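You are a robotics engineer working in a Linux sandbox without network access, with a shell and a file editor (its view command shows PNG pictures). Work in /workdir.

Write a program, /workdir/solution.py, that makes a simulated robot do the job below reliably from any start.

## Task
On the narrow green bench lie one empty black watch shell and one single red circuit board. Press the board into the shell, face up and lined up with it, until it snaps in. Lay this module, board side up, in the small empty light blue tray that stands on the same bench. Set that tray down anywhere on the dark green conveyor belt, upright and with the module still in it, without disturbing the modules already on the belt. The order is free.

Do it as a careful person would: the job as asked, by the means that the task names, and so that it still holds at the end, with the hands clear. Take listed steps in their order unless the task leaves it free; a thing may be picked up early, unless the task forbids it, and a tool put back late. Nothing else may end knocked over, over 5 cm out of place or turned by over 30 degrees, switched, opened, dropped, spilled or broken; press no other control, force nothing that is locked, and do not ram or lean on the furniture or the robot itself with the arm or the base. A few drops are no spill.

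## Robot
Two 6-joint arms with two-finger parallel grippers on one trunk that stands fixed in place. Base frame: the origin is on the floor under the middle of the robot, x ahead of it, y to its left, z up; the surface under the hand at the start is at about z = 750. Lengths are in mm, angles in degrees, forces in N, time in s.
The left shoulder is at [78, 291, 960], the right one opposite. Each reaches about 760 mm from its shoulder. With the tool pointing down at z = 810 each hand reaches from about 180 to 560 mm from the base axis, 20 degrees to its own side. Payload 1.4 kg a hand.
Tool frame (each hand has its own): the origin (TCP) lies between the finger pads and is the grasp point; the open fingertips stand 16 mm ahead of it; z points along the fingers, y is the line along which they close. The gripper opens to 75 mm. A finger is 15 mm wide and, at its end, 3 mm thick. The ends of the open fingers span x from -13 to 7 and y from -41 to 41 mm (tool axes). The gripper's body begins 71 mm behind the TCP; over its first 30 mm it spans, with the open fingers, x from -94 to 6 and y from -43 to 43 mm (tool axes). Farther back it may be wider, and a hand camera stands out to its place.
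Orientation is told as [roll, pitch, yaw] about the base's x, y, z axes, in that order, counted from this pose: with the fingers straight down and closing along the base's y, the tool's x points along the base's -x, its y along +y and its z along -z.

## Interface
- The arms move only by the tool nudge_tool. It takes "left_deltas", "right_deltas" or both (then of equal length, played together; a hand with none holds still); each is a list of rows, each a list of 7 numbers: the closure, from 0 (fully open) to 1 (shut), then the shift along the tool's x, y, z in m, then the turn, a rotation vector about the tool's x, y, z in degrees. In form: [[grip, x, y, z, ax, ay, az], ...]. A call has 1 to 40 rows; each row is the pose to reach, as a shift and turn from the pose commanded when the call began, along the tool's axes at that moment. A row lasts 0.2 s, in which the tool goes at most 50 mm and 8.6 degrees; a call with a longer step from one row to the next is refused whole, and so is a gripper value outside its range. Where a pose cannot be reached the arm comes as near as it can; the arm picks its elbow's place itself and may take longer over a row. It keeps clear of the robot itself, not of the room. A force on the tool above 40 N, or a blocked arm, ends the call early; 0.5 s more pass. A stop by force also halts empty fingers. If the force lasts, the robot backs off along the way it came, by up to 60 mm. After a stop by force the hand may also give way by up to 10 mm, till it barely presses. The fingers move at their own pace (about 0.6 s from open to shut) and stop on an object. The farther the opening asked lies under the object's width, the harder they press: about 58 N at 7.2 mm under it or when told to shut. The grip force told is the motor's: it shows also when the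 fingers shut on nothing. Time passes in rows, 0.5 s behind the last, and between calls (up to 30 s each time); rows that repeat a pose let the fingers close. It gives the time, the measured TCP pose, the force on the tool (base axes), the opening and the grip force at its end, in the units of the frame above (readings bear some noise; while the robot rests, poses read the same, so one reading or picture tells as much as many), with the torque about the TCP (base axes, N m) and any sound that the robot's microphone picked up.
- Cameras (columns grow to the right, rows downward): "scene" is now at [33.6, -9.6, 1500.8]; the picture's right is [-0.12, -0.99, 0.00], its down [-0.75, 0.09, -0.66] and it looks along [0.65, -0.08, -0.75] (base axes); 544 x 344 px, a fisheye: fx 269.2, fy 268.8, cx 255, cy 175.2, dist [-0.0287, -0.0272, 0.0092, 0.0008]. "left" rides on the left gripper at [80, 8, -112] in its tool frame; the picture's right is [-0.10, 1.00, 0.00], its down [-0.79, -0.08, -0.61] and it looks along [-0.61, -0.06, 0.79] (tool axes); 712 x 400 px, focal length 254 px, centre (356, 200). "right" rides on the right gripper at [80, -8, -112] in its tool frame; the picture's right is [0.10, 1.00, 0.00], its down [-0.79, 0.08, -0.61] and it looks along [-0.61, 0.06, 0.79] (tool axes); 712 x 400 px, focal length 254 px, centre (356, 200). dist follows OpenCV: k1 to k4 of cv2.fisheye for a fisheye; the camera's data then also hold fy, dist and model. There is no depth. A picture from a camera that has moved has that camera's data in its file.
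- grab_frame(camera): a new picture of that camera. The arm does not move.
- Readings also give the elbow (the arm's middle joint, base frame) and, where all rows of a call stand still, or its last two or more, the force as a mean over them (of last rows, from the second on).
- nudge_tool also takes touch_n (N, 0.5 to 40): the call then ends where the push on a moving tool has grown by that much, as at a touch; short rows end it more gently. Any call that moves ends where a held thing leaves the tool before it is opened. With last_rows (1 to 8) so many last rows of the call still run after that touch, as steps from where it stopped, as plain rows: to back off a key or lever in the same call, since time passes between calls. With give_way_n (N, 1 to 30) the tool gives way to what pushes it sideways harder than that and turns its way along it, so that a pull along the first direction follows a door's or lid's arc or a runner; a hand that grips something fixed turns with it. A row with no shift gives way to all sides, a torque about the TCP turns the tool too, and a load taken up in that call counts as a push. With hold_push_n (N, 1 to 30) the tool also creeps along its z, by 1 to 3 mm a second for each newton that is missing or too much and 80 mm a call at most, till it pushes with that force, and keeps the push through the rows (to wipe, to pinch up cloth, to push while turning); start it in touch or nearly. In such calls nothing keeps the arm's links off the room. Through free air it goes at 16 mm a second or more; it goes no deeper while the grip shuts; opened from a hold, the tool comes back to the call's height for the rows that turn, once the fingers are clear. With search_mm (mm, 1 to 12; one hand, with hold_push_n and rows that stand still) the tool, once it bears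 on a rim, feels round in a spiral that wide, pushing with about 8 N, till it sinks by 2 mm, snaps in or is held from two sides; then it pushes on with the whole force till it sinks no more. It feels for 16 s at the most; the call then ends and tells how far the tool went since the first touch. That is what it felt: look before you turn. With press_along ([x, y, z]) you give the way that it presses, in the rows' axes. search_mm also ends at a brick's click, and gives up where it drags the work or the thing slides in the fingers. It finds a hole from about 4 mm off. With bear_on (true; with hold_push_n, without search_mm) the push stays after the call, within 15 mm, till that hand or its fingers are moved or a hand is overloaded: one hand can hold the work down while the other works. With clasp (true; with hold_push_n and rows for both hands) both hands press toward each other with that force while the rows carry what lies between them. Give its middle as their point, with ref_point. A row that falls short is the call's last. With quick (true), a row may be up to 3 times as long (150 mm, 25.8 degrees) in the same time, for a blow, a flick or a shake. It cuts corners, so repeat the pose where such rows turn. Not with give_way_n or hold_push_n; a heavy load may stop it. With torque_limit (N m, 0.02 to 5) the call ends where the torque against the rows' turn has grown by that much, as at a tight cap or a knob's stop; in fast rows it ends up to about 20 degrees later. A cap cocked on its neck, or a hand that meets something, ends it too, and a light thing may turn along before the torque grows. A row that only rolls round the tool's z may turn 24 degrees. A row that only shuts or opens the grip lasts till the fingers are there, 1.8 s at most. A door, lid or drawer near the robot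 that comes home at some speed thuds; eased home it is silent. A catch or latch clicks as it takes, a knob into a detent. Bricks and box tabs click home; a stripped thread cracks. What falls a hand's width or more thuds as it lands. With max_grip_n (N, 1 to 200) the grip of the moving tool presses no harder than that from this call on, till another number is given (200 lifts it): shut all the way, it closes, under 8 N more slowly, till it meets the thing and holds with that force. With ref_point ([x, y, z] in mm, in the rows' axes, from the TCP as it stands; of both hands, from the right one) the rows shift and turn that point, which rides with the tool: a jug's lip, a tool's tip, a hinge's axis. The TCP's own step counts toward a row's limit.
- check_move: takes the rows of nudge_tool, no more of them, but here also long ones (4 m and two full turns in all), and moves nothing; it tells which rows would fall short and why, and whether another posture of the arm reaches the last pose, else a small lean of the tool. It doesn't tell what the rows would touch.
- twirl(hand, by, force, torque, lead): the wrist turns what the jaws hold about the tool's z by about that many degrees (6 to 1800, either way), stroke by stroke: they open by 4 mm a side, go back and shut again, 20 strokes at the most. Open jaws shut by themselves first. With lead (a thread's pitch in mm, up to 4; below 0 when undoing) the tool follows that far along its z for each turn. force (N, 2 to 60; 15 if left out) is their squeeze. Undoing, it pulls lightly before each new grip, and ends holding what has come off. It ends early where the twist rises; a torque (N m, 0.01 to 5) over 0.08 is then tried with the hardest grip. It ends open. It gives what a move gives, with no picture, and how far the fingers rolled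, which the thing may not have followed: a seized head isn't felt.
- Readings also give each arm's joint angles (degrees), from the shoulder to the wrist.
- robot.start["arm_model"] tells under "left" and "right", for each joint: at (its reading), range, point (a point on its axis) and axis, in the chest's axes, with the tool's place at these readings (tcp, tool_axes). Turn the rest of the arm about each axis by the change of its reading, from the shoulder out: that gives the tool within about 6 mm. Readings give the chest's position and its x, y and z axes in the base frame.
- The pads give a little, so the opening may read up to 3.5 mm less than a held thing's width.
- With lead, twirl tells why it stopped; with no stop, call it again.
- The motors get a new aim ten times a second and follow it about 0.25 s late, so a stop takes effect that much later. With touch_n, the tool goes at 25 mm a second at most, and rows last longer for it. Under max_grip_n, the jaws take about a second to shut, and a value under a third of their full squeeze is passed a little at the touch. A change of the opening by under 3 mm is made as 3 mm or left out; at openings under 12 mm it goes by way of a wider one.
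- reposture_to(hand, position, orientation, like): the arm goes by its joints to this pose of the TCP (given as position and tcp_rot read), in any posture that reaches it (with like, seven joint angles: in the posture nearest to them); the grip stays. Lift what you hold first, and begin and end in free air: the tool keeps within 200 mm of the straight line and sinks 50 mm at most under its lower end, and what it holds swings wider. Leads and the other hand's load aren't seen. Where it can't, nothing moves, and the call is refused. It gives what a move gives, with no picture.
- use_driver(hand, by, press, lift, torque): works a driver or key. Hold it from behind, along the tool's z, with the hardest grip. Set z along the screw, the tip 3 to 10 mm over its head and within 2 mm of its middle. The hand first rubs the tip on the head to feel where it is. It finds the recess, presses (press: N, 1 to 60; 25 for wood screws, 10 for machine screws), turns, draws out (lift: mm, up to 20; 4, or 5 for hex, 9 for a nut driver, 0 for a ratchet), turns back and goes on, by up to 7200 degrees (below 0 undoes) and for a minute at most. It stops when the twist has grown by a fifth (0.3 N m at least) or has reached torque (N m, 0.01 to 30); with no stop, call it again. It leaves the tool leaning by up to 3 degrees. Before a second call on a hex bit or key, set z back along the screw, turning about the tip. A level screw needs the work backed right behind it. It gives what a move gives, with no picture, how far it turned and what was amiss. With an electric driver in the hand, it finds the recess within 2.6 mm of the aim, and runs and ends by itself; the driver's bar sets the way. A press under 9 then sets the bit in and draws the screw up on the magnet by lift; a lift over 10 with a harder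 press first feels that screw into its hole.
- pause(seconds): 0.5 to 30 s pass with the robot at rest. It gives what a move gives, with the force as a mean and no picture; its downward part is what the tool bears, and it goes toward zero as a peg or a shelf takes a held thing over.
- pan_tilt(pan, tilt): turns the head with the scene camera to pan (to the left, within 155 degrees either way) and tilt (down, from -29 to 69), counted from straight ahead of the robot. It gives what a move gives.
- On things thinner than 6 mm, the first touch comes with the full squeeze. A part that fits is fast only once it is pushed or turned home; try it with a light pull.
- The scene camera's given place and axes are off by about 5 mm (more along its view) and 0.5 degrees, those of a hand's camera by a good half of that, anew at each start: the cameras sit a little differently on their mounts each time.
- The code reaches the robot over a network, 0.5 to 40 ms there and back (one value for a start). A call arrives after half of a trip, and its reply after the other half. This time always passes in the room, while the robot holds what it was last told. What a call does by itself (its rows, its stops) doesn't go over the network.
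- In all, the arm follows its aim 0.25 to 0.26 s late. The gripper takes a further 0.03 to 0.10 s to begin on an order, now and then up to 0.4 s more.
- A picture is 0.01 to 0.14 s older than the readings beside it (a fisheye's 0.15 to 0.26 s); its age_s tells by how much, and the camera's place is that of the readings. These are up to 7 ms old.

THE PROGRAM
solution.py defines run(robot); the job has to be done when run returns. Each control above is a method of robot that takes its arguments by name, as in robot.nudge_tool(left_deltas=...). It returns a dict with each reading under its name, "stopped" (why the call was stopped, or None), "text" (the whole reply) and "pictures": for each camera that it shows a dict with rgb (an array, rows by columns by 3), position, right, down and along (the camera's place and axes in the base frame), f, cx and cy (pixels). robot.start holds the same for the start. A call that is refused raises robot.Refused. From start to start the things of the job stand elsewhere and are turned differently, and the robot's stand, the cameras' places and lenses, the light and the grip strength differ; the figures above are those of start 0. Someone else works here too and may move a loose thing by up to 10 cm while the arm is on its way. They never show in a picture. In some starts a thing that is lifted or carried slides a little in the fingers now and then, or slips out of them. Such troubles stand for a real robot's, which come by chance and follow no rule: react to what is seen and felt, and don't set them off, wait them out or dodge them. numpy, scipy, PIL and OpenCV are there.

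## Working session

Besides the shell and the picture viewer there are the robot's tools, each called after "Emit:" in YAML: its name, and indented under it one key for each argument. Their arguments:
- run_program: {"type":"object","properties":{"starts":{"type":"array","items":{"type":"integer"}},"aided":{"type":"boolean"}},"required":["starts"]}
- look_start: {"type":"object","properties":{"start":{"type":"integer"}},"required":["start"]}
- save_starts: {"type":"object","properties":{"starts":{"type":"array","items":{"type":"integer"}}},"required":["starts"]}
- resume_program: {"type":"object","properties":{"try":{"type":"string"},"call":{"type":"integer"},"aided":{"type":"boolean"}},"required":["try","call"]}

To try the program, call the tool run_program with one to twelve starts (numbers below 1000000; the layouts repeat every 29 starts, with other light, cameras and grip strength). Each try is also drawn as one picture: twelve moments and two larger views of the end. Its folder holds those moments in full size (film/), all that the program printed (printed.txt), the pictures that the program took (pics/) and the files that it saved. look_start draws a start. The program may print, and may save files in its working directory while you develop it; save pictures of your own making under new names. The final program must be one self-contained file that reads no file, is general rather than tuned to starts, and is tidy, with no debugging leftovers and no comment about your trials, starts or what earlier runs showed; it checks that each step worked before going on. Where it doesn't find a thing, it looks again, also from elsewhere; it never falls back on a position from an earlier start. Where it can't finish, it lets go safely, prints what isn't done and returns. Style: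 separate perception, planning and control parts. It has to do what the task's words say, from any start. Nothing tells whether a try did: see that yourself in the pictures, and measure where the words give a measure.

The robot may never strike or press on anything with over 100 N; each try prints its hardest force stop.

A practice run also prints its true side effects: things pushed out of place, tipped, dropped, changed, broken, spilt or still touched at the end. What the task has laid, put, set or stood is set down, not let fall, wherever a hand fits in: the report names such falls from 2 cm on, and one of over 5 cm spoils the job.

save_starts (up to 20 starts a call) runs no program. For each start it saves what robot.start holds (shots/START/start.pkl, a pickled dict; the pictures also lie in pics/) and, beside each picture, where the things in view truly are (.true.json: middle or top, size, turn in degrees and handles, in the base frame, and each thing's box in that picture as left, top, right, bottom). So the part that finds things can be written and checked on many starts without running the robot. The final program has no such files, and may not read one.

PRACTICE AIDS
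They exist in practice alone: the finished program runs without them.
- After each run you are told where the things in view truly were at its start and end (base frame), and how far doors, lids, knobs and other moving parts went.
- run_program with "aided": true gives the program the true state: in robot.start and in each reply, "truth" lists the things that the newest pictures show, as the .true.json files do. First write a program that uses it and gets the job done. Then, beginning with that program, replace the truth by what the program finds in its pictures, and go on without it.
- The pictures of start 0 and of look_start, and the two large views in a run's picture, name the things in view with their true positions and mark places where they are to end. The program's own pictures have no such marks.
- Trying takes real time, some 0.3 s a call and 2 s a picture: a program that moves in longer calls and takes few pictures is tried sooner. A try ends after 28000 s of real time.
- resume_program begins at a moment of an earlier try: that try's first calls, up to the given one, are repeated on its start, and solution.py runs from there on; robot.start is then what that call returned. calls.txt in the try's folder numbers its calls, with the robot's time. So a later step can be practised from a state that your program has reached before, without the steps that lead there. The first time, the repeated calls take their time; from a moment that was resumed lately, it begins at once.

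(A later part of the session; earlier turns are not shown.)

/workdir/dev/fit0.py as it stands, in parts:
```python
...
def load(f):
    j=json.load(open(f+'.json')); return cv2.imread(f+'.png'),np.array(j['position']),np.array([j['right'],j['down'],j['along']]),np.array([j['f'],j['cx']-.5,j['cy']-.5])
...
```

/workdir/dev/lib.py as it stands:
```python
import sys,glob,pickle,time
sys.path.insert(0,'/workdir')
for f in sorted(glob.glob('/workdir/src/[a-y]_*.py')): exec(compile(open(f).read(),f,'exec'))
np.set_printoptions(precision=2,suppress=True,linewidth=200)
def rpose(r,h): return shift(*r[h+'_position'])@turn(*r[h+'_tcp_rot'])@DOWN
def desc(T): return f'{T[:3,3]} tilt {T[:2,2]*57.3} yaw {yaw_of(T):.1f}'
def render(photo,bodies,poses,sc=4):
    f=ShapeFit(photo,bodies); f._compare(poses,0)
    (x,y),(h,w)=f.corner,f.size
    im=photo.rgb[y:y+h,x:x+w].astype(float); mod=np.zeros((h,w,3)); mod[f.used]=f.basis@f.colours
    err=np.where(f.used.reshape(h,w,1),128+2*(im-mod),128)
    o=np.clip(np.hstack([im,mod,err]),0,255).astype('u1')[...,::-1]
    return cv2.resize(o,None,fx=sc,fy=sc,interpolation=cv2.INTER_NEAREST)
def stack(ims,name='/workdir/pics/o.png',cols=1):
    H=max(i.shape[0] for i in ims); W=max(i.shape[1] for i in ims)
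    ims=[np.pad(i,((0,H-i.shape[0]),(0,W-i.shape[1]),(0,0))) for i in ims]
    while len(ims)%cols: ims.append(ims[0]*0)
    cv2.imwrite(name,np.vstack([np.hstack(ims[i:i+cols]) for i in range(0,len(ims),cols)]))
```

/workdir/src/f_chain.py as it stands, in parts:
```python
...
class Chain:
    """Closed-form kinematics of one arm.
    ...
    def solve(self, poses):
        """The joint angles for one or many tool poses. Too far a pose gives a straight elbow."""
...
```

```bash
cd /workdir; export OMP_NUM_THREADS=1; cut -c1-75 runs/013_start26/printed.txt | head -90; cat > dev/j1.py <<'E'
exec(open('/workdir/dev/lib.py').read())
L=pickle.load(open('runs/013_start26/log.pkl','rb')); st=pickle.load(open('shots/26/start.pkl','rb'))
ch=Chain(st['arm_model']['right'],np.array(st['chest position'])); print(ch.limits.T, ch.hub, ch.foot, ch.upper, ch.fore, ch.neck)
q=[ch.solve(rpose(e[3],'right')) for e in L]
for i in range(9,48): print(i,L[i][0],q[i]-q[i-1])
print(q[47])
E
python3 dev/j1.py
```

```text
mount [2.81 0.31 3.5 ]
board [ 424.33 -144.52  752.47] tilt [ 1.77 -0.28] yaw 92.3 0.38 tool err [
  h 14 err [-0.19 -0.02 -0.69  0.2  -0.06  0.29]
board [ 425.58 -144.49  753.73] tilt [1.34 0.31] yaw 92.1 0.36 tool err [ -
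  h 2.5 err [-0.87  0.46 -0.91 -0.1  -0.11 -0.08]
board [ 424.37 -143.64  771.37] tilt [2.06 0.63] yaw 92.4 0.376125642214072
   rel [33.38  5.5  37.7   0.24 -1.47 -2.49] 0.16 S [374.38 -48.84 751.52] 
try (1.2, 0)
   rel [-2.79 -2.91 28.14 -0.05  0.9  -1.18] 0.28 S [372.9  -46.69 750.29] 
   rel [ 1.55  0.06 21.46  0.26  0.38  0.46] 0.41 S [372.71 -47.48 751.08] 
   rel [ 1.75  0.81 18.06  0.64  0.53  0.5 ] 0.36 S [372.58 -47.4  752.05] 
   rel [ 2.36 -0.82 16.41  0.32  0.6   0.37] 0.37 S [372.72 -47.05 751.16] 
   rel [ 0.24 -1.82 16.    0.35  0.99 -0.05] 0.37 S [372.9  -46.57 749.46] 
   rel [-0.52 -1.25 13.83  0.15  1.1  -0.61] 0.25 S [373.18 -45.98 749.34] 
   rel [ 2.2   0.03 11.63  0.76  0.57  0.25] 0.27 S [373.08 -46.55 750.4 ] 
   rel [ 2.31  0.14 11.12  0.83  0.68  0.32] 0.28 S [373.16 -46.86 750.78] 
   rel [ 2.24  0.17 11.38  0.95  0.66  0.45] 0.28 S [373.19 -46.78 750.59] 
try (-1.2, 0)
   rel [ 0.26  1.98 38.05  0.18  0.14  0.17] 0.25 S [373.11 -48.75 750.41] 
   rel [-0.97  1.53 21.76  0.1  -0.49 -0.25] 0.27 S [374.76 -49.42 751.07] 
   rel [-2.15 -0.83 19.58 -0.58 -0.38  0.03] 0.2 S [374.81 -48.69 749.86] t
   rel [-1.92 -1.22 18.98 -0.57 -0.42 -0.21] 0.27 S [374.38 -47.77 748.69] 
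   rel [-2.27 -1.57 15.92 -0.19 -0.28 -0.17] 0.22 S [374.22 -47.49 748.94] 
   rel [-0.34 -0.65 13.41  0.22 -0.52  0.01] 0.25 S [373.85 -47.44 749.89] 
   rel [-0.01 -0.51 11.38  0.15 -0.78  0.13] 0.22 S [373.79 -47.15 750.37] 
   rel [ 0.38  0.19  7.43  0.49 -0.27  0.21] 0.26 S [372.33 -47.56 751.39] 
   rel [ 0.   -0.05  5.51  0.61  0.52  0.32] 0.25 S [372.61 -48.02 751.83] 
try (0, 1.2)
   rel [ 2.4   1.62 36.61 -0.15  0.44 -0.68] 0.32 S [370.79 -49.84 750.91] 
   rel [ 2.76  1.81 27.54  0.02 -0.63 -0.08] 0.28 S [370.94 -49.19 750.75] 
   rel [-2.28  0.67 22.04  0.05  0.22  0.77] 0.19 S [370.42 -49.5  750.94] 
   rel [-2.26  0.72 22.47 -0.29 -0.12  0.83] 0.18 S [371.36 -48.94 750.37] 
   rel [ 1.5   2.15 22.64 -0.08 -1.22 -0.07] 0.25 S [371.72 -49.42 750.87] 
   rel [ 2.22  2.03 21.13 -0.13 -1.66 -0.08] 0.28 S [371.01 -48.86 750.48] 
   rel [-1.16  1.29 20.5  -0.09 -1.15  0.42] 0.22 S [371.24 -48.97 749.93] 
   rel [-0.32  1.7  20.8   0.02 -1.4  -0.05] 0.26 S [371.   -48.99 750.16] 
   rel [ 1.27  1.73 19.64  0.3  -1.81  0.  ] 0.31 S [371.14 -49.56 750.94] 
try (0, -1.2)
   rel [ 0.59  1.78 37.54  0.01 -0.23 -0.37] 0.21 S [371.92 -51.89 750.31] 
   rel [-1.6  -4.02 18.33 -0.39 -0.01  0.01] 0.18 S [371.26 -50.24 750.37] 
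   rel [-1.2  -3.8  14.71 -0.14 -0.08 -0.03] 0.16 S [371.19 -49.7  750.68] 
   rel [-0.58 -2.38 12.17  0.48 -0.42  0.18] 0.18 S [371.11 -49.57 751.07] 
   rel [-0.15 -1.93 11.65  0.75 -0.35  0.16] 0.21 S [371.03 -48.94 750.76] 
   rel [-0.16 -1.94 11.72  0.92 -0.24  0.13] 0.18 S [371.1  -48.83 750.6 ] 
   rel [-0.18 -1.95 11.78  0.94 -0.07  0.15] 0.22 S [371.02 -48.81 750.37] 
   rel [-0.2  -1.94 11.79  0.75  0.09  0.11] 0.21 S [370.94 -48.89 750.14] 
   rel [-0.2  -1.92 11.55  0.43  0.47  0.18] 0.21 S [371.08 -49.15 749.87] 
try (0.6, 0)
   rel [ 1.4  -1.44 36.44 -0.07  0.26 -0.61] 0.35 S [370.15 -49.41 749.86] 
   rel [ 0.6   1.25 21.86 -0.17 -0.19  0.23] 0.37 S [370.87 -49.5  750.3 ] 
   rel [ 0.7   0.9  18.12 -0.31 -0.61  0.78] 0.35 S [370.47 -49.7  751.66] 
   rel [-0.96 -1.77 16.49 -0.83 -0.05  0.17] 0.24 S [370.18 -48.47 750.05] 
   rel [ 0.43 -1.55 14.38 -0.68 -0.23  0.03] 0.28 S [370.38 -48.05 749.39] 
   rel [ 1.22 -0.74 13.23 -0.55 -0.37 -0.27] 0.27 S [370.25 -48.07 749.95] 
   rel [ 0.73  0.72 10.74  0.06  0.05  0.46] 0.24 S [370.6  -48.34 750.75] 
   rel [ 0.8   0.76 10.36  0.22  0.09  0.61] 0.23 S [370.44 -48.44 750.9 ] 
   rel [ 0.88  0.73 10.22  0.24 -0.05  0.21] 0.23 S [371.07 -49.15 751.49] 
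try (-0.6, 0)
   rel [ 0.92  1.26 36.72 -0.22 -0.18 -0.99] 0.25 S [371.1  -50.78 750.95] 
   rel [ 0.68  0.04 21.73 -0.07 -0.41  0.22] 0.39 S [371.   -50.98 752.25] 
   rel [-1.37 -1.06 20.37 -0.18  0.07  0.67] 0.29 S [371.19 -50.18 750.66] 
   rel [-1.43 -0.99 18.98 -0.02  0.25  0.22] 0.26 S [371.39 -49.72 749.91] 
   rel [-1.47 -0.2  15.11  0.41  0.34  0.33] 0.24 S [371.26 -49.72 750.58] 
   rel [-0.68  0.03 12.92  0.61  0.23  0.27] 0.21 S [371.05 -49.64 751.01] 
   rel [-0.69  0.06 11.42  0.67  0.16  0.09] 0.23 S [371.38 -49.51 750.49] 
   rel [ 0.07  0.29  8.62  0.75  0.2  -0.05] 0.21 S [371.5  -49.45 751.26] 
   rel [-0.09  0.18  6.52  0.46  0.45 -0.29] 0.23 S [371.05 -49.65 751.27] 
try (0, 0)
   rel [ 1.2  -0.25 37.02  0.29  0.47 -0.9 ] 0.25 S [370.32 -50.09 750.97] 
   rel [ 0.22 -1.04 22.82  0.12 -0.02  0.09] 0.35 S [370.22 -49.41 751.11] 
   rel [-1.   -0.3  19.57  0.33  0.21  0.52] 0.24 S [370.33 -49.22 750.99] 
   rel [-0.33 -0.31 16.44  0.52 -0.21  0.73] 0.31 S [370.32 -49.14 750.74] 
   rel [-1.07 -1.42 16.02 -0.13 -0.07 -0.01] 0.24 S [369.88 -48.43 749.83] 
   rel [ 0.42 -0.43 12.53  0.14 -0.71  0.1 ] 0.25 S [370.13 -48.46 750.56] 
   rel [ 0.76 -0.12 11.62  0.22 -0.98  0.18] 0.26 S [370.13 -48.64 751.13] 
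   rel [ 0.7  -0.14  9.    0.2  -1.3  -0.03] 0.22 S [369.94 -48.42 751.  ] 
   rel [ 0.05  0.08  6.35  0.05 -0.76 -0.31] 0.22 S [370.3  -48.37 751.73] 
   rel [ 0.06  0.14  5.58  0.07 -0.25 -0.3 ] 0.23 S [370.25 -48.17 751.89] 
   rel [ 0.08  0.16  5.52  0.11  0.03 -0.25] 0.25 S [370.23 -48.04 751.64] 
   rel [-0.01  0.11  5.62  0.19  0.71 -0.11] 0.26 S [370.55 -48.3  751.52] 
   rel [0.01 0.25 5.07 0.6  1.42 0.13] 0.21 S [370.1  -48.48 751.24] tilt [
in rel [0.   0.21 4.84 0.67 2.06 0.15] 0.44 [(' board', [377.0, -32.0, 758.
rel rel [0.03 0.11 5.47 0.62 2.27 0.06] 0.44 [(' board', [377.0, -32.0, 758
up rel [-0.01  0.16  5.55  1.29  2.23  0.17] 0.36 [(' board', [377.0, -32.0
pre rel [-0.16 -0.    5.31 -0.01  3.55  0.37] 0.33 [(' board', [377.0, -32.
pre rel [-1.8  -0.11  7.47 -0.24  8.01  0.65] 0.36 [(' board', [377.0, -32.
tip 5 [  3.61  -0.52 -10.65   0.12  -0.11  -0.25] [-0.1  1.2  5.5] [(' boar
tip 10 [ 3.21 -0.78 -9.74  0.12 -0.11 -0.25] [-2.  -0.6 10.8] [(' board', [
   !! 178 nudge_tool ['heard: snap']
tip 15 [ 2.97 -0.4  -7.95 -0.28 -0.11 -0.15] [-3.4 -2.1 14. ] [(' board', [
[[ -90.    -88.    -11.74  -74.26  -88.   -118.  ]
 [  90.    118.    161.26  101.74   88.    118.  ]] [ -43.97   -0.03 -166.32] [  60.  -300.1  960. ] 264.00304922481473 252.2720357074878 73.95150116633502
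9 s [0. 0. 0. 0. 0. 0.]
10 s [  0.48 -10.4   23.42 -10.65   0.34  -1.73]
11 s [ 0.41  0.56  0.01 -1.37 -0.11 -0.69]
12 s [ 0.16  0.25  0.07 -0.32 -0.1   0.06]
13 s [ 0.06  0.26  0.04 -0.35 -0.6   0.06]
14 s [-0.12 -0.13  0.82 -0.5   0.13  0.17]
15 s [ 0.14  0.43 -0.27  0.05 -0.07  0.14]
16 s [-0.05 -0.09  0.22 -0.76  0.33 -0.35]
17 s [-0.    0.    0.02 -0.01 -0.09  0.1 ]
18 s [ 0.02 -0.15  0.24 -0.19 -0.01  0.02]
19 s [ 0.45 -3.81  0.97  2.02 -0.84  0.55]
20 s [-0.2   0.33  2.87 -3.67 -0.33  0.3 ]
21 s [ 0.    0.38  0.14 -0.18 -0.47  0.  ]
22 s [ 0.09  0.1   0.19 -0.39 -0.01 -0.01]
23 s [-0.04  0.21  0.26 -0.38  0.11 -0.04]
24 s [-0.06  0.14 -0.03 -0.44  0.37 -0.06]
25 s [ 0.04 -0.04  0.34 -0.5  -0.02  0.04]
26 s [-0.02  0.26  0.2  -0.2   0.42 -0.12]
27 s [-0.11  0.03  0.26 -0.19  0.01 -0.01]
28 s [ 0.29 -2.5  -2.14  4.38 -0.4   0.59]
29 s [ 0.13 -0.68  3.08 -3.63  0.07 -0.67]
30 s [-0.02 -0.02  1.61 -0.79  0.07 -0.02]
31 s [ 0.19 -0.03 -0.03 -0.2  -0.52  0.19]
32 s [-0.12 -0.04 -0.34 -0.41  0.03  0.48]
33 s [ 0.14  0.03  0.31 -0.53 -0.12 -0.06]
34 s [-0.    0.05  0.4   0.15 -0.04 -0.  ]
35 s [ 0.03  0.03 -0.22  0.12 -0.1   0.43]
36 s [-0.09 -0.01  0.01 -0.3  -0.03 -0.09]
37 s [-0.39  0.32 -4.16  5.29  0.44 -0.3 ]
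38 s [-0.42  1.38  2.03 -2.82 -0.06 -0.52]
39 s [-0.05  0.42 -0.03 -0.42  0.3  -0.05]
40 s [-0.02  0.19  0.05 -0.4   0.58 -0.32]
41 s [ 0.07  0.17 -0.14 -0.14  0.09  0.07]
42 s [-0.05  0.02 -0.02 -0.01  0.1   0.05]
43 s [ 0.01 -0.    0.05 -0.05  0.    0.01]
44 s [-0.   -0.01  0.09 -0.08 -0.   -0.  ]
45 s [-0.07  0.04  0.12 -0.17  0.1  -0.07]
46 s [ 0.25 -2.17 -1.84  3.65 -0.42  0.35]
47 s [ 0.4   0.66  1.99 -3.05 -0.14 -0.29]
[38.25 57.62 49.98 73.9  -1.18  4.85]
```

```bash
cd /workdir; cat dev/e4.py; cat dev/e2.py | head -40; ls runs/00[4-9]* runs/01[0-2]* -d; head -70 runs/012_start26/printed.txt | cut -c1-170
```

```text
def job(robot):
    A=Arm(robot,'right'); A.get_in_step(); rng=np.random.default_rng(1)
    T0=shift(340,-80,840)@turn(z=20)@DOWN; A.move(T0); data=[]
    base=A.lag.copy()
    for scale,n in ((1,1),(1,3),(1,6),(.6,1),(.6,4)):
        E=[]
        for k in range(14):
            T=shift(*rng.uniform(-1.5,1.5,3))@T0
            q=A.chain.solve(A.pose); c0=A.chain.solve(A.command); w=A.chain.solve(T); lead=c0-q
            way,share=np.sign(w-q),np.clip(np.abs(w-q)/.12,0,1); lag=base*scale
            l2=lead+share*(way*np.clip(way*lead,lag,2.5*base)-lead)
            A.send([A.chain.forward(c0+(w+l2-c0)*(i+1)/n) for i in range(n)])
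            E.append(A.pose[:3,3]-T[:3,3]); data.append((n,q,c0,w+l2,A.chain.solve(A.pose),A.reading['right_joint angles']))
        print(scale,n,'rms',np.sqrt((np.array(E)**2).mean(0)),'max',np.abs(E).max(0))
    pickle.dump(data,open('fr.pkl','wb'))
def job(robot):
    A=X(robot,'right'); ch=Chain(robot.start['arm_model']['right'],np.array(robot.start['chest position']))
    print(robot.start['arm_model']['right'])
    rng=np.random.default_rng(0)
    def qof(T): return ch.solve(T,np.array(A.r['right_joint angles'])[ch.MOVING])
    def play(Ts,**kw):
        rows=[[0.,*map(float,np.r_[d[:3]/1000,d[3:]])] for T in Ts for d in [to_twist(inv(A.aim)@T)]]
        A.r=robot.nudge_tool(right_deltas=rows,**kw); A.aim=Ts[-1]
    def rep(tag,T=None):
        T=A.aim if T is None else T
        print(tag,'dq',qof(T)-qof(A.pose),'dp',A.pose[:3,3]-T[:3,3],'F',A.r['right_force'],A.r['t'])
    for pos,yaw in (([340,-80,790],10),([400,-170,790],90)):
        A.r=robot.reposture_to(hand='right',position=pos,orientation=[0,0,yaw]); print(A.r['text'])
        T0=A.aim=shift(*pos)@turn(z=yaw)@DOWN; rep('repost'); q0=qof(T0); print('q',q0,'per 10mm down',qof(shift(z=-10)@T0)-q0)
        for name,n,h in (('fast',1,15),('mid',3,15),('slow',8,15),('short',2,8)):
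            for k in range(6):
                T=shift(*rng.uniform(-2,2,2),rng.uniform(-4,4))@T0@turn(*rng.uniform(-.5,.5,3))
                up=shift(z=h)@T; side=ch.forward(qof(up)+np.array([1,0,0,0,1.5,1.5]))[0]@inv(ch.forward(qof(up))[0])@up
                play([side,side,up]+[shift(z=h*(1-i/n))@T for i in range(1,n+1)]); rep(name)
        for k in range(8):
            play([shift(z=-1.5)@A.aim]); rep('step')
        for k in range(6):
            T=shift(*rng.uniform(-2,2,2),rng.uniform(-4,4))@T0; q=qof(T); C=inv(ch.forward(q)[0])@T
            amp=np.array([.5,1.2,.7,.9,.8,.7])*1.5
            play([ch.forward(q+amp*(-1)**i*(1-i/12))[0]@C for i in range(13)]); rep('dither')
        A.r=robot.pause(seconds=3); rep('pause')
runs/004_start0
runs/005_start0
runs/006_start12
runs/007_start12
runs/008_start10
runs/009_start10
runs/010_start10
runs/011_start10
runs/012_start10
runs/012_start26
runs/012_start3
1 1 rms [1.28 1.19 1.57] max [2.38 2.69 2.58]
1 3 rms [1.21 0.98 1.06] max [2.37 1.72 1.74]
1 6 rms [1.15 0.68 0.94] max [2.62 1.   1.69]
0.6 1 rms [0.97 0.77 1.1 ] max [2.07 1.46 2.3 ]
0.6 4 rms [0.66 0.74 0.84] max [1.36 1.87 2.33]
```

```bash
cd /workdir; export OMP_NUM_THREADS=1; grep -E "dither|pause|step" runs/00[5-9]*/printed.txt runs/01[01]*/printed.txt | cut -c1-150 | head -40; cat > dev/j2.py <<'E'
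exec(open('/workdir/dev/lib.py').read())
D=pickle.load(open('runs/012_start26/fr.pkl','rb'))
for n,q,c0,c1,q1,J in D[28:70:2]:
    print(n,'dcmd',c1-c0,'dq',q1-q,'lead',c1-q1,np.array(J)[[0,1,3,4,5,6]]-q1)
E
python3 dev/j2.py | cut -c1-190
```

```text
runs/010_start10/printed.txt:step dq [-0.29  0.68  0.11 -0.38 -0.42 -0.15] dp [0.46 1.22 4.48] F [-1.7, 0.1, 0.9] 46.0
runs/010_start10/printed.txt:step dq [-0.28  0.63  0.26 -0.47 -0.42 -0.14] dp [0.86 1.42 4.68] F [-0.9, -0.6, 1.2] 46.7
runs/010_start10/printed.txt:step dq [-0.29  0.72  0.09 -0.17 -0.41 -0.25] dp [1.16 1.82 4.48] F [-0.5, 0.2, 1.9] 47.5
runs/010_start10/printed.txt:step dq [-0.27  0.56  0.15 -0.17 -0.37 -0.13] dp [1.16 1.72 3.78] F [-0.9, -0.6, 1.3] 48.2
runs/010_start10/printed.txt:step dq [-0.22  0.69  0.2  -0.34 -0.37 -0.08] dp [1.36 1.42 4.78] F [0.2, -0.4, 1.1] 49.0
runs/010_start10/printed.txt:step dq [-0.23  0.63  0.25 -0.24 -0.41 -0.09] dp [1.86 1.72 4.48] F [0.4, 0.4, 2.3] 49.7
runs/010_start10/printed.txt:step dq [-0.24  0.77  0.12 -0.26 -0.41 -0.1 ] dp [1.46 1.52 4.98] F [-1.1, -0.1, 1.2] 50.4
runs/010_start10/printed.txt:step dq [-0.22  0.76  0.15 -0.37 -0.37 -0.07] dp [1.26 1.32 5.08] F [-0.4, -0.3, 2.0] 51.2
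runs/010_start10/printed.txt:dither dq [ 0.1  -0.   -0.15 -0.2  -0.05  0.2 ] dp [-1.03 -1.84 -0.34] F [-1.4, -1.4, 0.0] 54.3
runs/010_start10/printed.txt:dither dq [ 0.06  0.14 -0.41  0.1  -0.14 -0.04] dp [-1.09 -1.66 -0.54] F [-1.0, 0.7, 0.6] 57.5
runs/010_start10/printed.txt:dither dq [ 0.01  0.09 -0.09 -0.09 -0.18 -0.19] dp [-0.24 -0.76  0.27] F [0.3, 0.0, -0.3] 60.6
runs/010_start10/printed.txt:dither dq [-0.1  -0.03  0.11 -0.25 -0.14  0.  ] dp [-0.51 -0.1   0.28] F [-1.5, -1.3, 0.7] 63.7
runs/010_start10/printed.txt:dither dq [-0.15  0.15  0.25 -0.43 -0.09 -0.05] dp [-0.28  0.69  1.88] F [-1.2, -1.0, 0.3] 66.9
runs/010_start10/printed.txt:dither dq [ 0.14 -0.02 -0.13 -0.02 -0.14  0.14] dp [-0.04 -1.72 -0.54] F [3.0, 1.7, -0.6] 70.0
runs/010_start10/printed.txt:pause dq [ 0.05 -0.02 -0.16  0.   -0.14  0.15] dp [-0.44 -1.32 -0.64] F [-0.3, -0.6, -0.1] 73.6
runs/010_start10/printed.txt:step dq [-0.26  0.47  0.36 -0.55 -0.3  -0.23] dp [1.01 1.47 4.38] F [-1.1, 0.2, 1.3] 119.9
runs/010_start10/printed.txt:step dq [-0.27  0.58  0.44 -0.65 -0.34 -0.25] dp [1.41 1.67 5.38] F [-1.0, 0.0, 1.4] 120.6
runs/010_start10/printed.txt:step dq [-0.28  0.44  0.42 -0.48 -0.34 -0.25] dp [1.51 1.77 4.38] F [-0.7, 0.1, 1.3] 121.4
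runs/010_start10/printed.txt:step dq [-0.23  0.59  0.3  -0.3  -0.35 -0.2 ] dp [2.11 1.67 4.88] F [0.3, 1.4, 1.2] 122.1
runs/010_start10/printed.txt:step dq [-0.21  0.46  0.38 -0.33 -0.3  -0.18] dp [2.11 1.67 4.28] F [-1.7, 0.5, 1.1] 122.8
runs/010_start10/printed.txt:step dq [-0.25  0.54  0.39 -0.34 -0.35 -0.22] dp [2.31 1.97 4.88] F [-0.4, -0.2, 2.8] 123.6
runs/010_start10/printed.txt:step dq [-0.24  0.6   0.38 -0.38 -0.35 -0.21] dp [2.31 1.87 5.18] F [-0.8, 0.0, 1.4] 124.3
runs/010_start10/printed.txt:step dq [-0.22  0.51  0.31 -0.32 -0.3  -0.19] dp [1.91 1.67 4.38] F [-0.4, 1.0, 1.5] 125.1
runs/010_start10/printed.txt:dither dq [ 0.1   0.03 -0.18 -0.03  0.09  0.21] dp [-0.83 -0.95 -0.48] F [0.4, 0.1, 0.0] 128.2
runs/010_start10/printed.txt:dither dq [ 0.09 -0.09 -0.35 -0.1   0.05  0.09] dp [-2.5  -1.78 -1.63] F [-2.5, -1.0, -1.5] 131.3
runs/010_start10/printed.txt:dither dq [-0.08  0.23 -0.05 -0.1  -0.05 -0.08] dp [-0.21  0.34  1.29] F [-0.5, 0.2, 0.5] 134.5
runs/010_start10/printed.txt:dither dq [-0.01 -0.24  0.02 -0.01  0.    0.09] dp [-0.51 -0.2  -1.34] F [2.3, 0.9, -0.8] 137.6
runs/010_start10/printed.txt:dither dq [ 0.03 -0.02  0.07 -0.49  0.01 -0.07] dp [-1.46 -0.95  0.28] F [-2.2, -0.5, 0.7] 140.8
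runs/010_start10/printed.txt:dither dq [-0.01 -0.01 -0.08 -0.04 -0.04 -0.01] dp [-0.64 -0.4  -0.29] F [-0.7, -1.7, 0.3] 143.9
runs/010_start10/printed.txt:pause dq [-0.04  0.04 -0.15  0.06 -0.09 -0.04] dp [-0.54 -0.3  -0.19] F [-1.6, -0.2, 0.2] 147.5
6 dcmd [-0.8  -0.36 -0.85  0.46 -0.09 -0.45] dq [-0.41  0.04 -0.37  0.48 -0.17 -0.21] lead [-0.21 -0.68 -0.18 -0.01 -0.13 -0.3 ] [ -0.06  -0.03  13.77 -13.78  90.21   0.04]
6 dcmd [-0.6  -0.03  0.12 -0.27 -0.52 -0.6 ] dq [-0.31 -0.09  0.43 -0.53 -0.06 -0.11] lead [-0.12 -0.83  0.46 -0.48 -0.38 -0.22] [ -0.05  -0.01  13.78 -13.85  89.8   -0.05]
6 dcmd [ 0.09  1.57 -1.05  0.35  0.66  0.17] dq [ 0.15  0.05 -0.08  0.36  0.3   0.05] lead [ 0.1   0.66 -0.77  0.27  0.17  0.38] [ -0.02  -0.04  13.8  -13.85  89.79   0.08]
6 dcmd [-0.07 -1.25 -0.01  0.26  0.53 -0.47] dq [-0.14 -0.14 -0.42  0.29  0.23 -0.24] lead [-0.16 -0.53 -0.13  0.19  0.27 -0.44] [  0.03   0.01  13.72 -13.72  89.99  -0.07]
6 dcmd [-0.67  0.65 -0.97  0.77 -0.14  0.05] dq [-0.32  0.   -0.31  0.53 -0.04 -0.02] lead [-0.27 -0.04 -0.44  0.07  0.1  -0.08] [  0.06   0.08  13.67 -13.76  90.01  -0.04]
6 dcmd [-0.6  -0.11 -0.02 -0.17 -0.3  -0.6 ] dq [-0.22 -0.33  0.36 -0.42 -0.11 -0.02] lead [-0.29 -0.81  0.22 -0.17 -0.16 -0.39] [ -0.    -0.04  13.78 -13.74  90.13  -0.  ]
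6 dcmd [-0.26  0.01 -0.32 -0.28  0.04  0.08] dq [-0.11  0.11 -0.27 -0.47  0.02 -0.01] lead [-0.04  0.38 -0.26  0.16 -0.02  0.04] [  0.05   0.03  13.72 -13.73  89.99  -0.05]
1 dcmd [ 0.04 -0.34  0.29 -0.54  0.1   0.03] dq [ 0.04 -0.35  0.36 -0.33  0.01  0.04] lead [-0.06 -0.7   0.13 -0.01  0.08 -0.01] [ -0.01   0.09  13.71 -13.7   90.03  -0.01]
1 dcmd [-0.01  0.87 -1.04  0.43 -0.05 -0.02] dq [ 0.01  0.12 -0.96  0.2   0.02  0.01] lead [-0.1   0.56 -0.44  0.25  0.01 -0.07] [  0.01   0.01  13.69 -13.68  89.96   0.01]
1 dcmd [-0.04  0.05  0.5  -0.96  0.   -0.05] dq [-0.12  0.17  0.54 -0.61  0.03 -0.02] lead [-0.06  0.35  0.27 -0.12 -0.08 -0.14] [  0.03  -0.08  13.82 -13.84  89.87   0.03]
1 dcmd [ 0.34 -0.06 -0.85  0.55  0.12  0.19] dq [ 0.19 -0.03 -0.24  0.49 -0.04 -0.01] lead [ 0.07 -0.59 -0.57  0.17  0.1  -0.09] [  0.06   0.05  13.65 -13.64  90.18  -0.04]
1 dcmd [-0.09 -0.02 -0.31  0.35  0.   -0.09] dq [-0.08 -0.04 -0.13  0.04  0.07  0.02] lead [-0.13 -0.28 -0.94  0.47  0.08 -0.23] [  0.04   0.12  13.7  -13.69  89.83  -0.06]
1 dcmd [ 0.52 -0.42  1.53 -1.08 -0.05  0.35] dq [ 0.29 -0.17  0.7  -0.53 -0.   -0.01] lead [-0.01 -0.91  0.37 -0.22 -0.14 -0.07] [ -0.07   0.01  13.73 -13.74  89.97   0.03]
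1 dcmd [ 0.4  -0.06  0.26 -0.62  0.05  0.39] dq [ 0.25 -0.05  0.01 -0.16 -0.05  0.25] lead [ 0.01 -1.11 -0.02 -0.33 -0.03  0.01] [ -0.04  -0.    13.8  -13.82  90.07   0.06]
4 dcmd [ 0.47  1.64 -0.56  0.5  -0.21  0.47] dq [ 0.32  0.16 -0.23  0.54 -0.18  0.22] lead [ 0.1   0.71 -0.17  0.08 -0.05  0.1 ] [ -0.06  -0.04  13.77 -13.75  90.18  -0.06]
4 dcmd [-0.04 -0.03  0.29 -0.26 -0.24 -0.14] dq [-0.04  0.03  0.2  -0.2  -0.1  -0.04] lead [-0.11  0.6   0.38 -0.26 -0.13 -0.3 ] [ -0.02   0.04  13.68 -13.72  90.    -0.02]
4 dcmd [-0.49 -0.79 -0.04 -0.43  0.3  -0.19] dq [-0.33  0.04 -0.31 -0.32  0.24 -0.13] lead [-0.18 -0.28 -0.08  0.04  0.06 -0.18] [  0.03  -0.07  13.78 -13.77  89.79   0.03]
4 dcmd [ 0.15 -0.15 -0.75  0.4   0.   -0.16] dq [ 0.06  0.14 -0.49  0.67 -0.01 -0.24] lead [-0.12 -0.76  0.13 -0.15 -0.13 -0.32] [ -0.01  -0.12  13.92 -13.81  90.01  -0.01]
4 dcmd [ 0.09 -0.01  0.54 -0.53 -0.    0.29] dq [ 0.14 -0.02  0.35 -0.33 -0.    0.54] lead [ 0.12 -0.79  0.51 -0.48 -0.1   0.12] [ -0.07  -0.01  13.73 -13.72  90.    -0.07]
4 dcmd [ 0.21 -0.4   0.25  0.32 -0.04 -0.22] dq [ 0.18 -0.6   0.47 -0.19  0.01 -0.12] lead [-0.04 -0.77  0.22  0.18 -0.18 -0.47] [  0.01   0.03  13.67 -13.69  89.96   0.01]
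4 dcmd [-0.26  0.49 -0.64  0.18  0.34 -0.21] dq [-0.16  0.91 -1.25  0.51  0.15 -0.36] lead [-0.17  0.19  0.14 -0.09  0.24 -0.24] [ -0.03  -0.01  13.81 -13.72  90.17   0.07]
```

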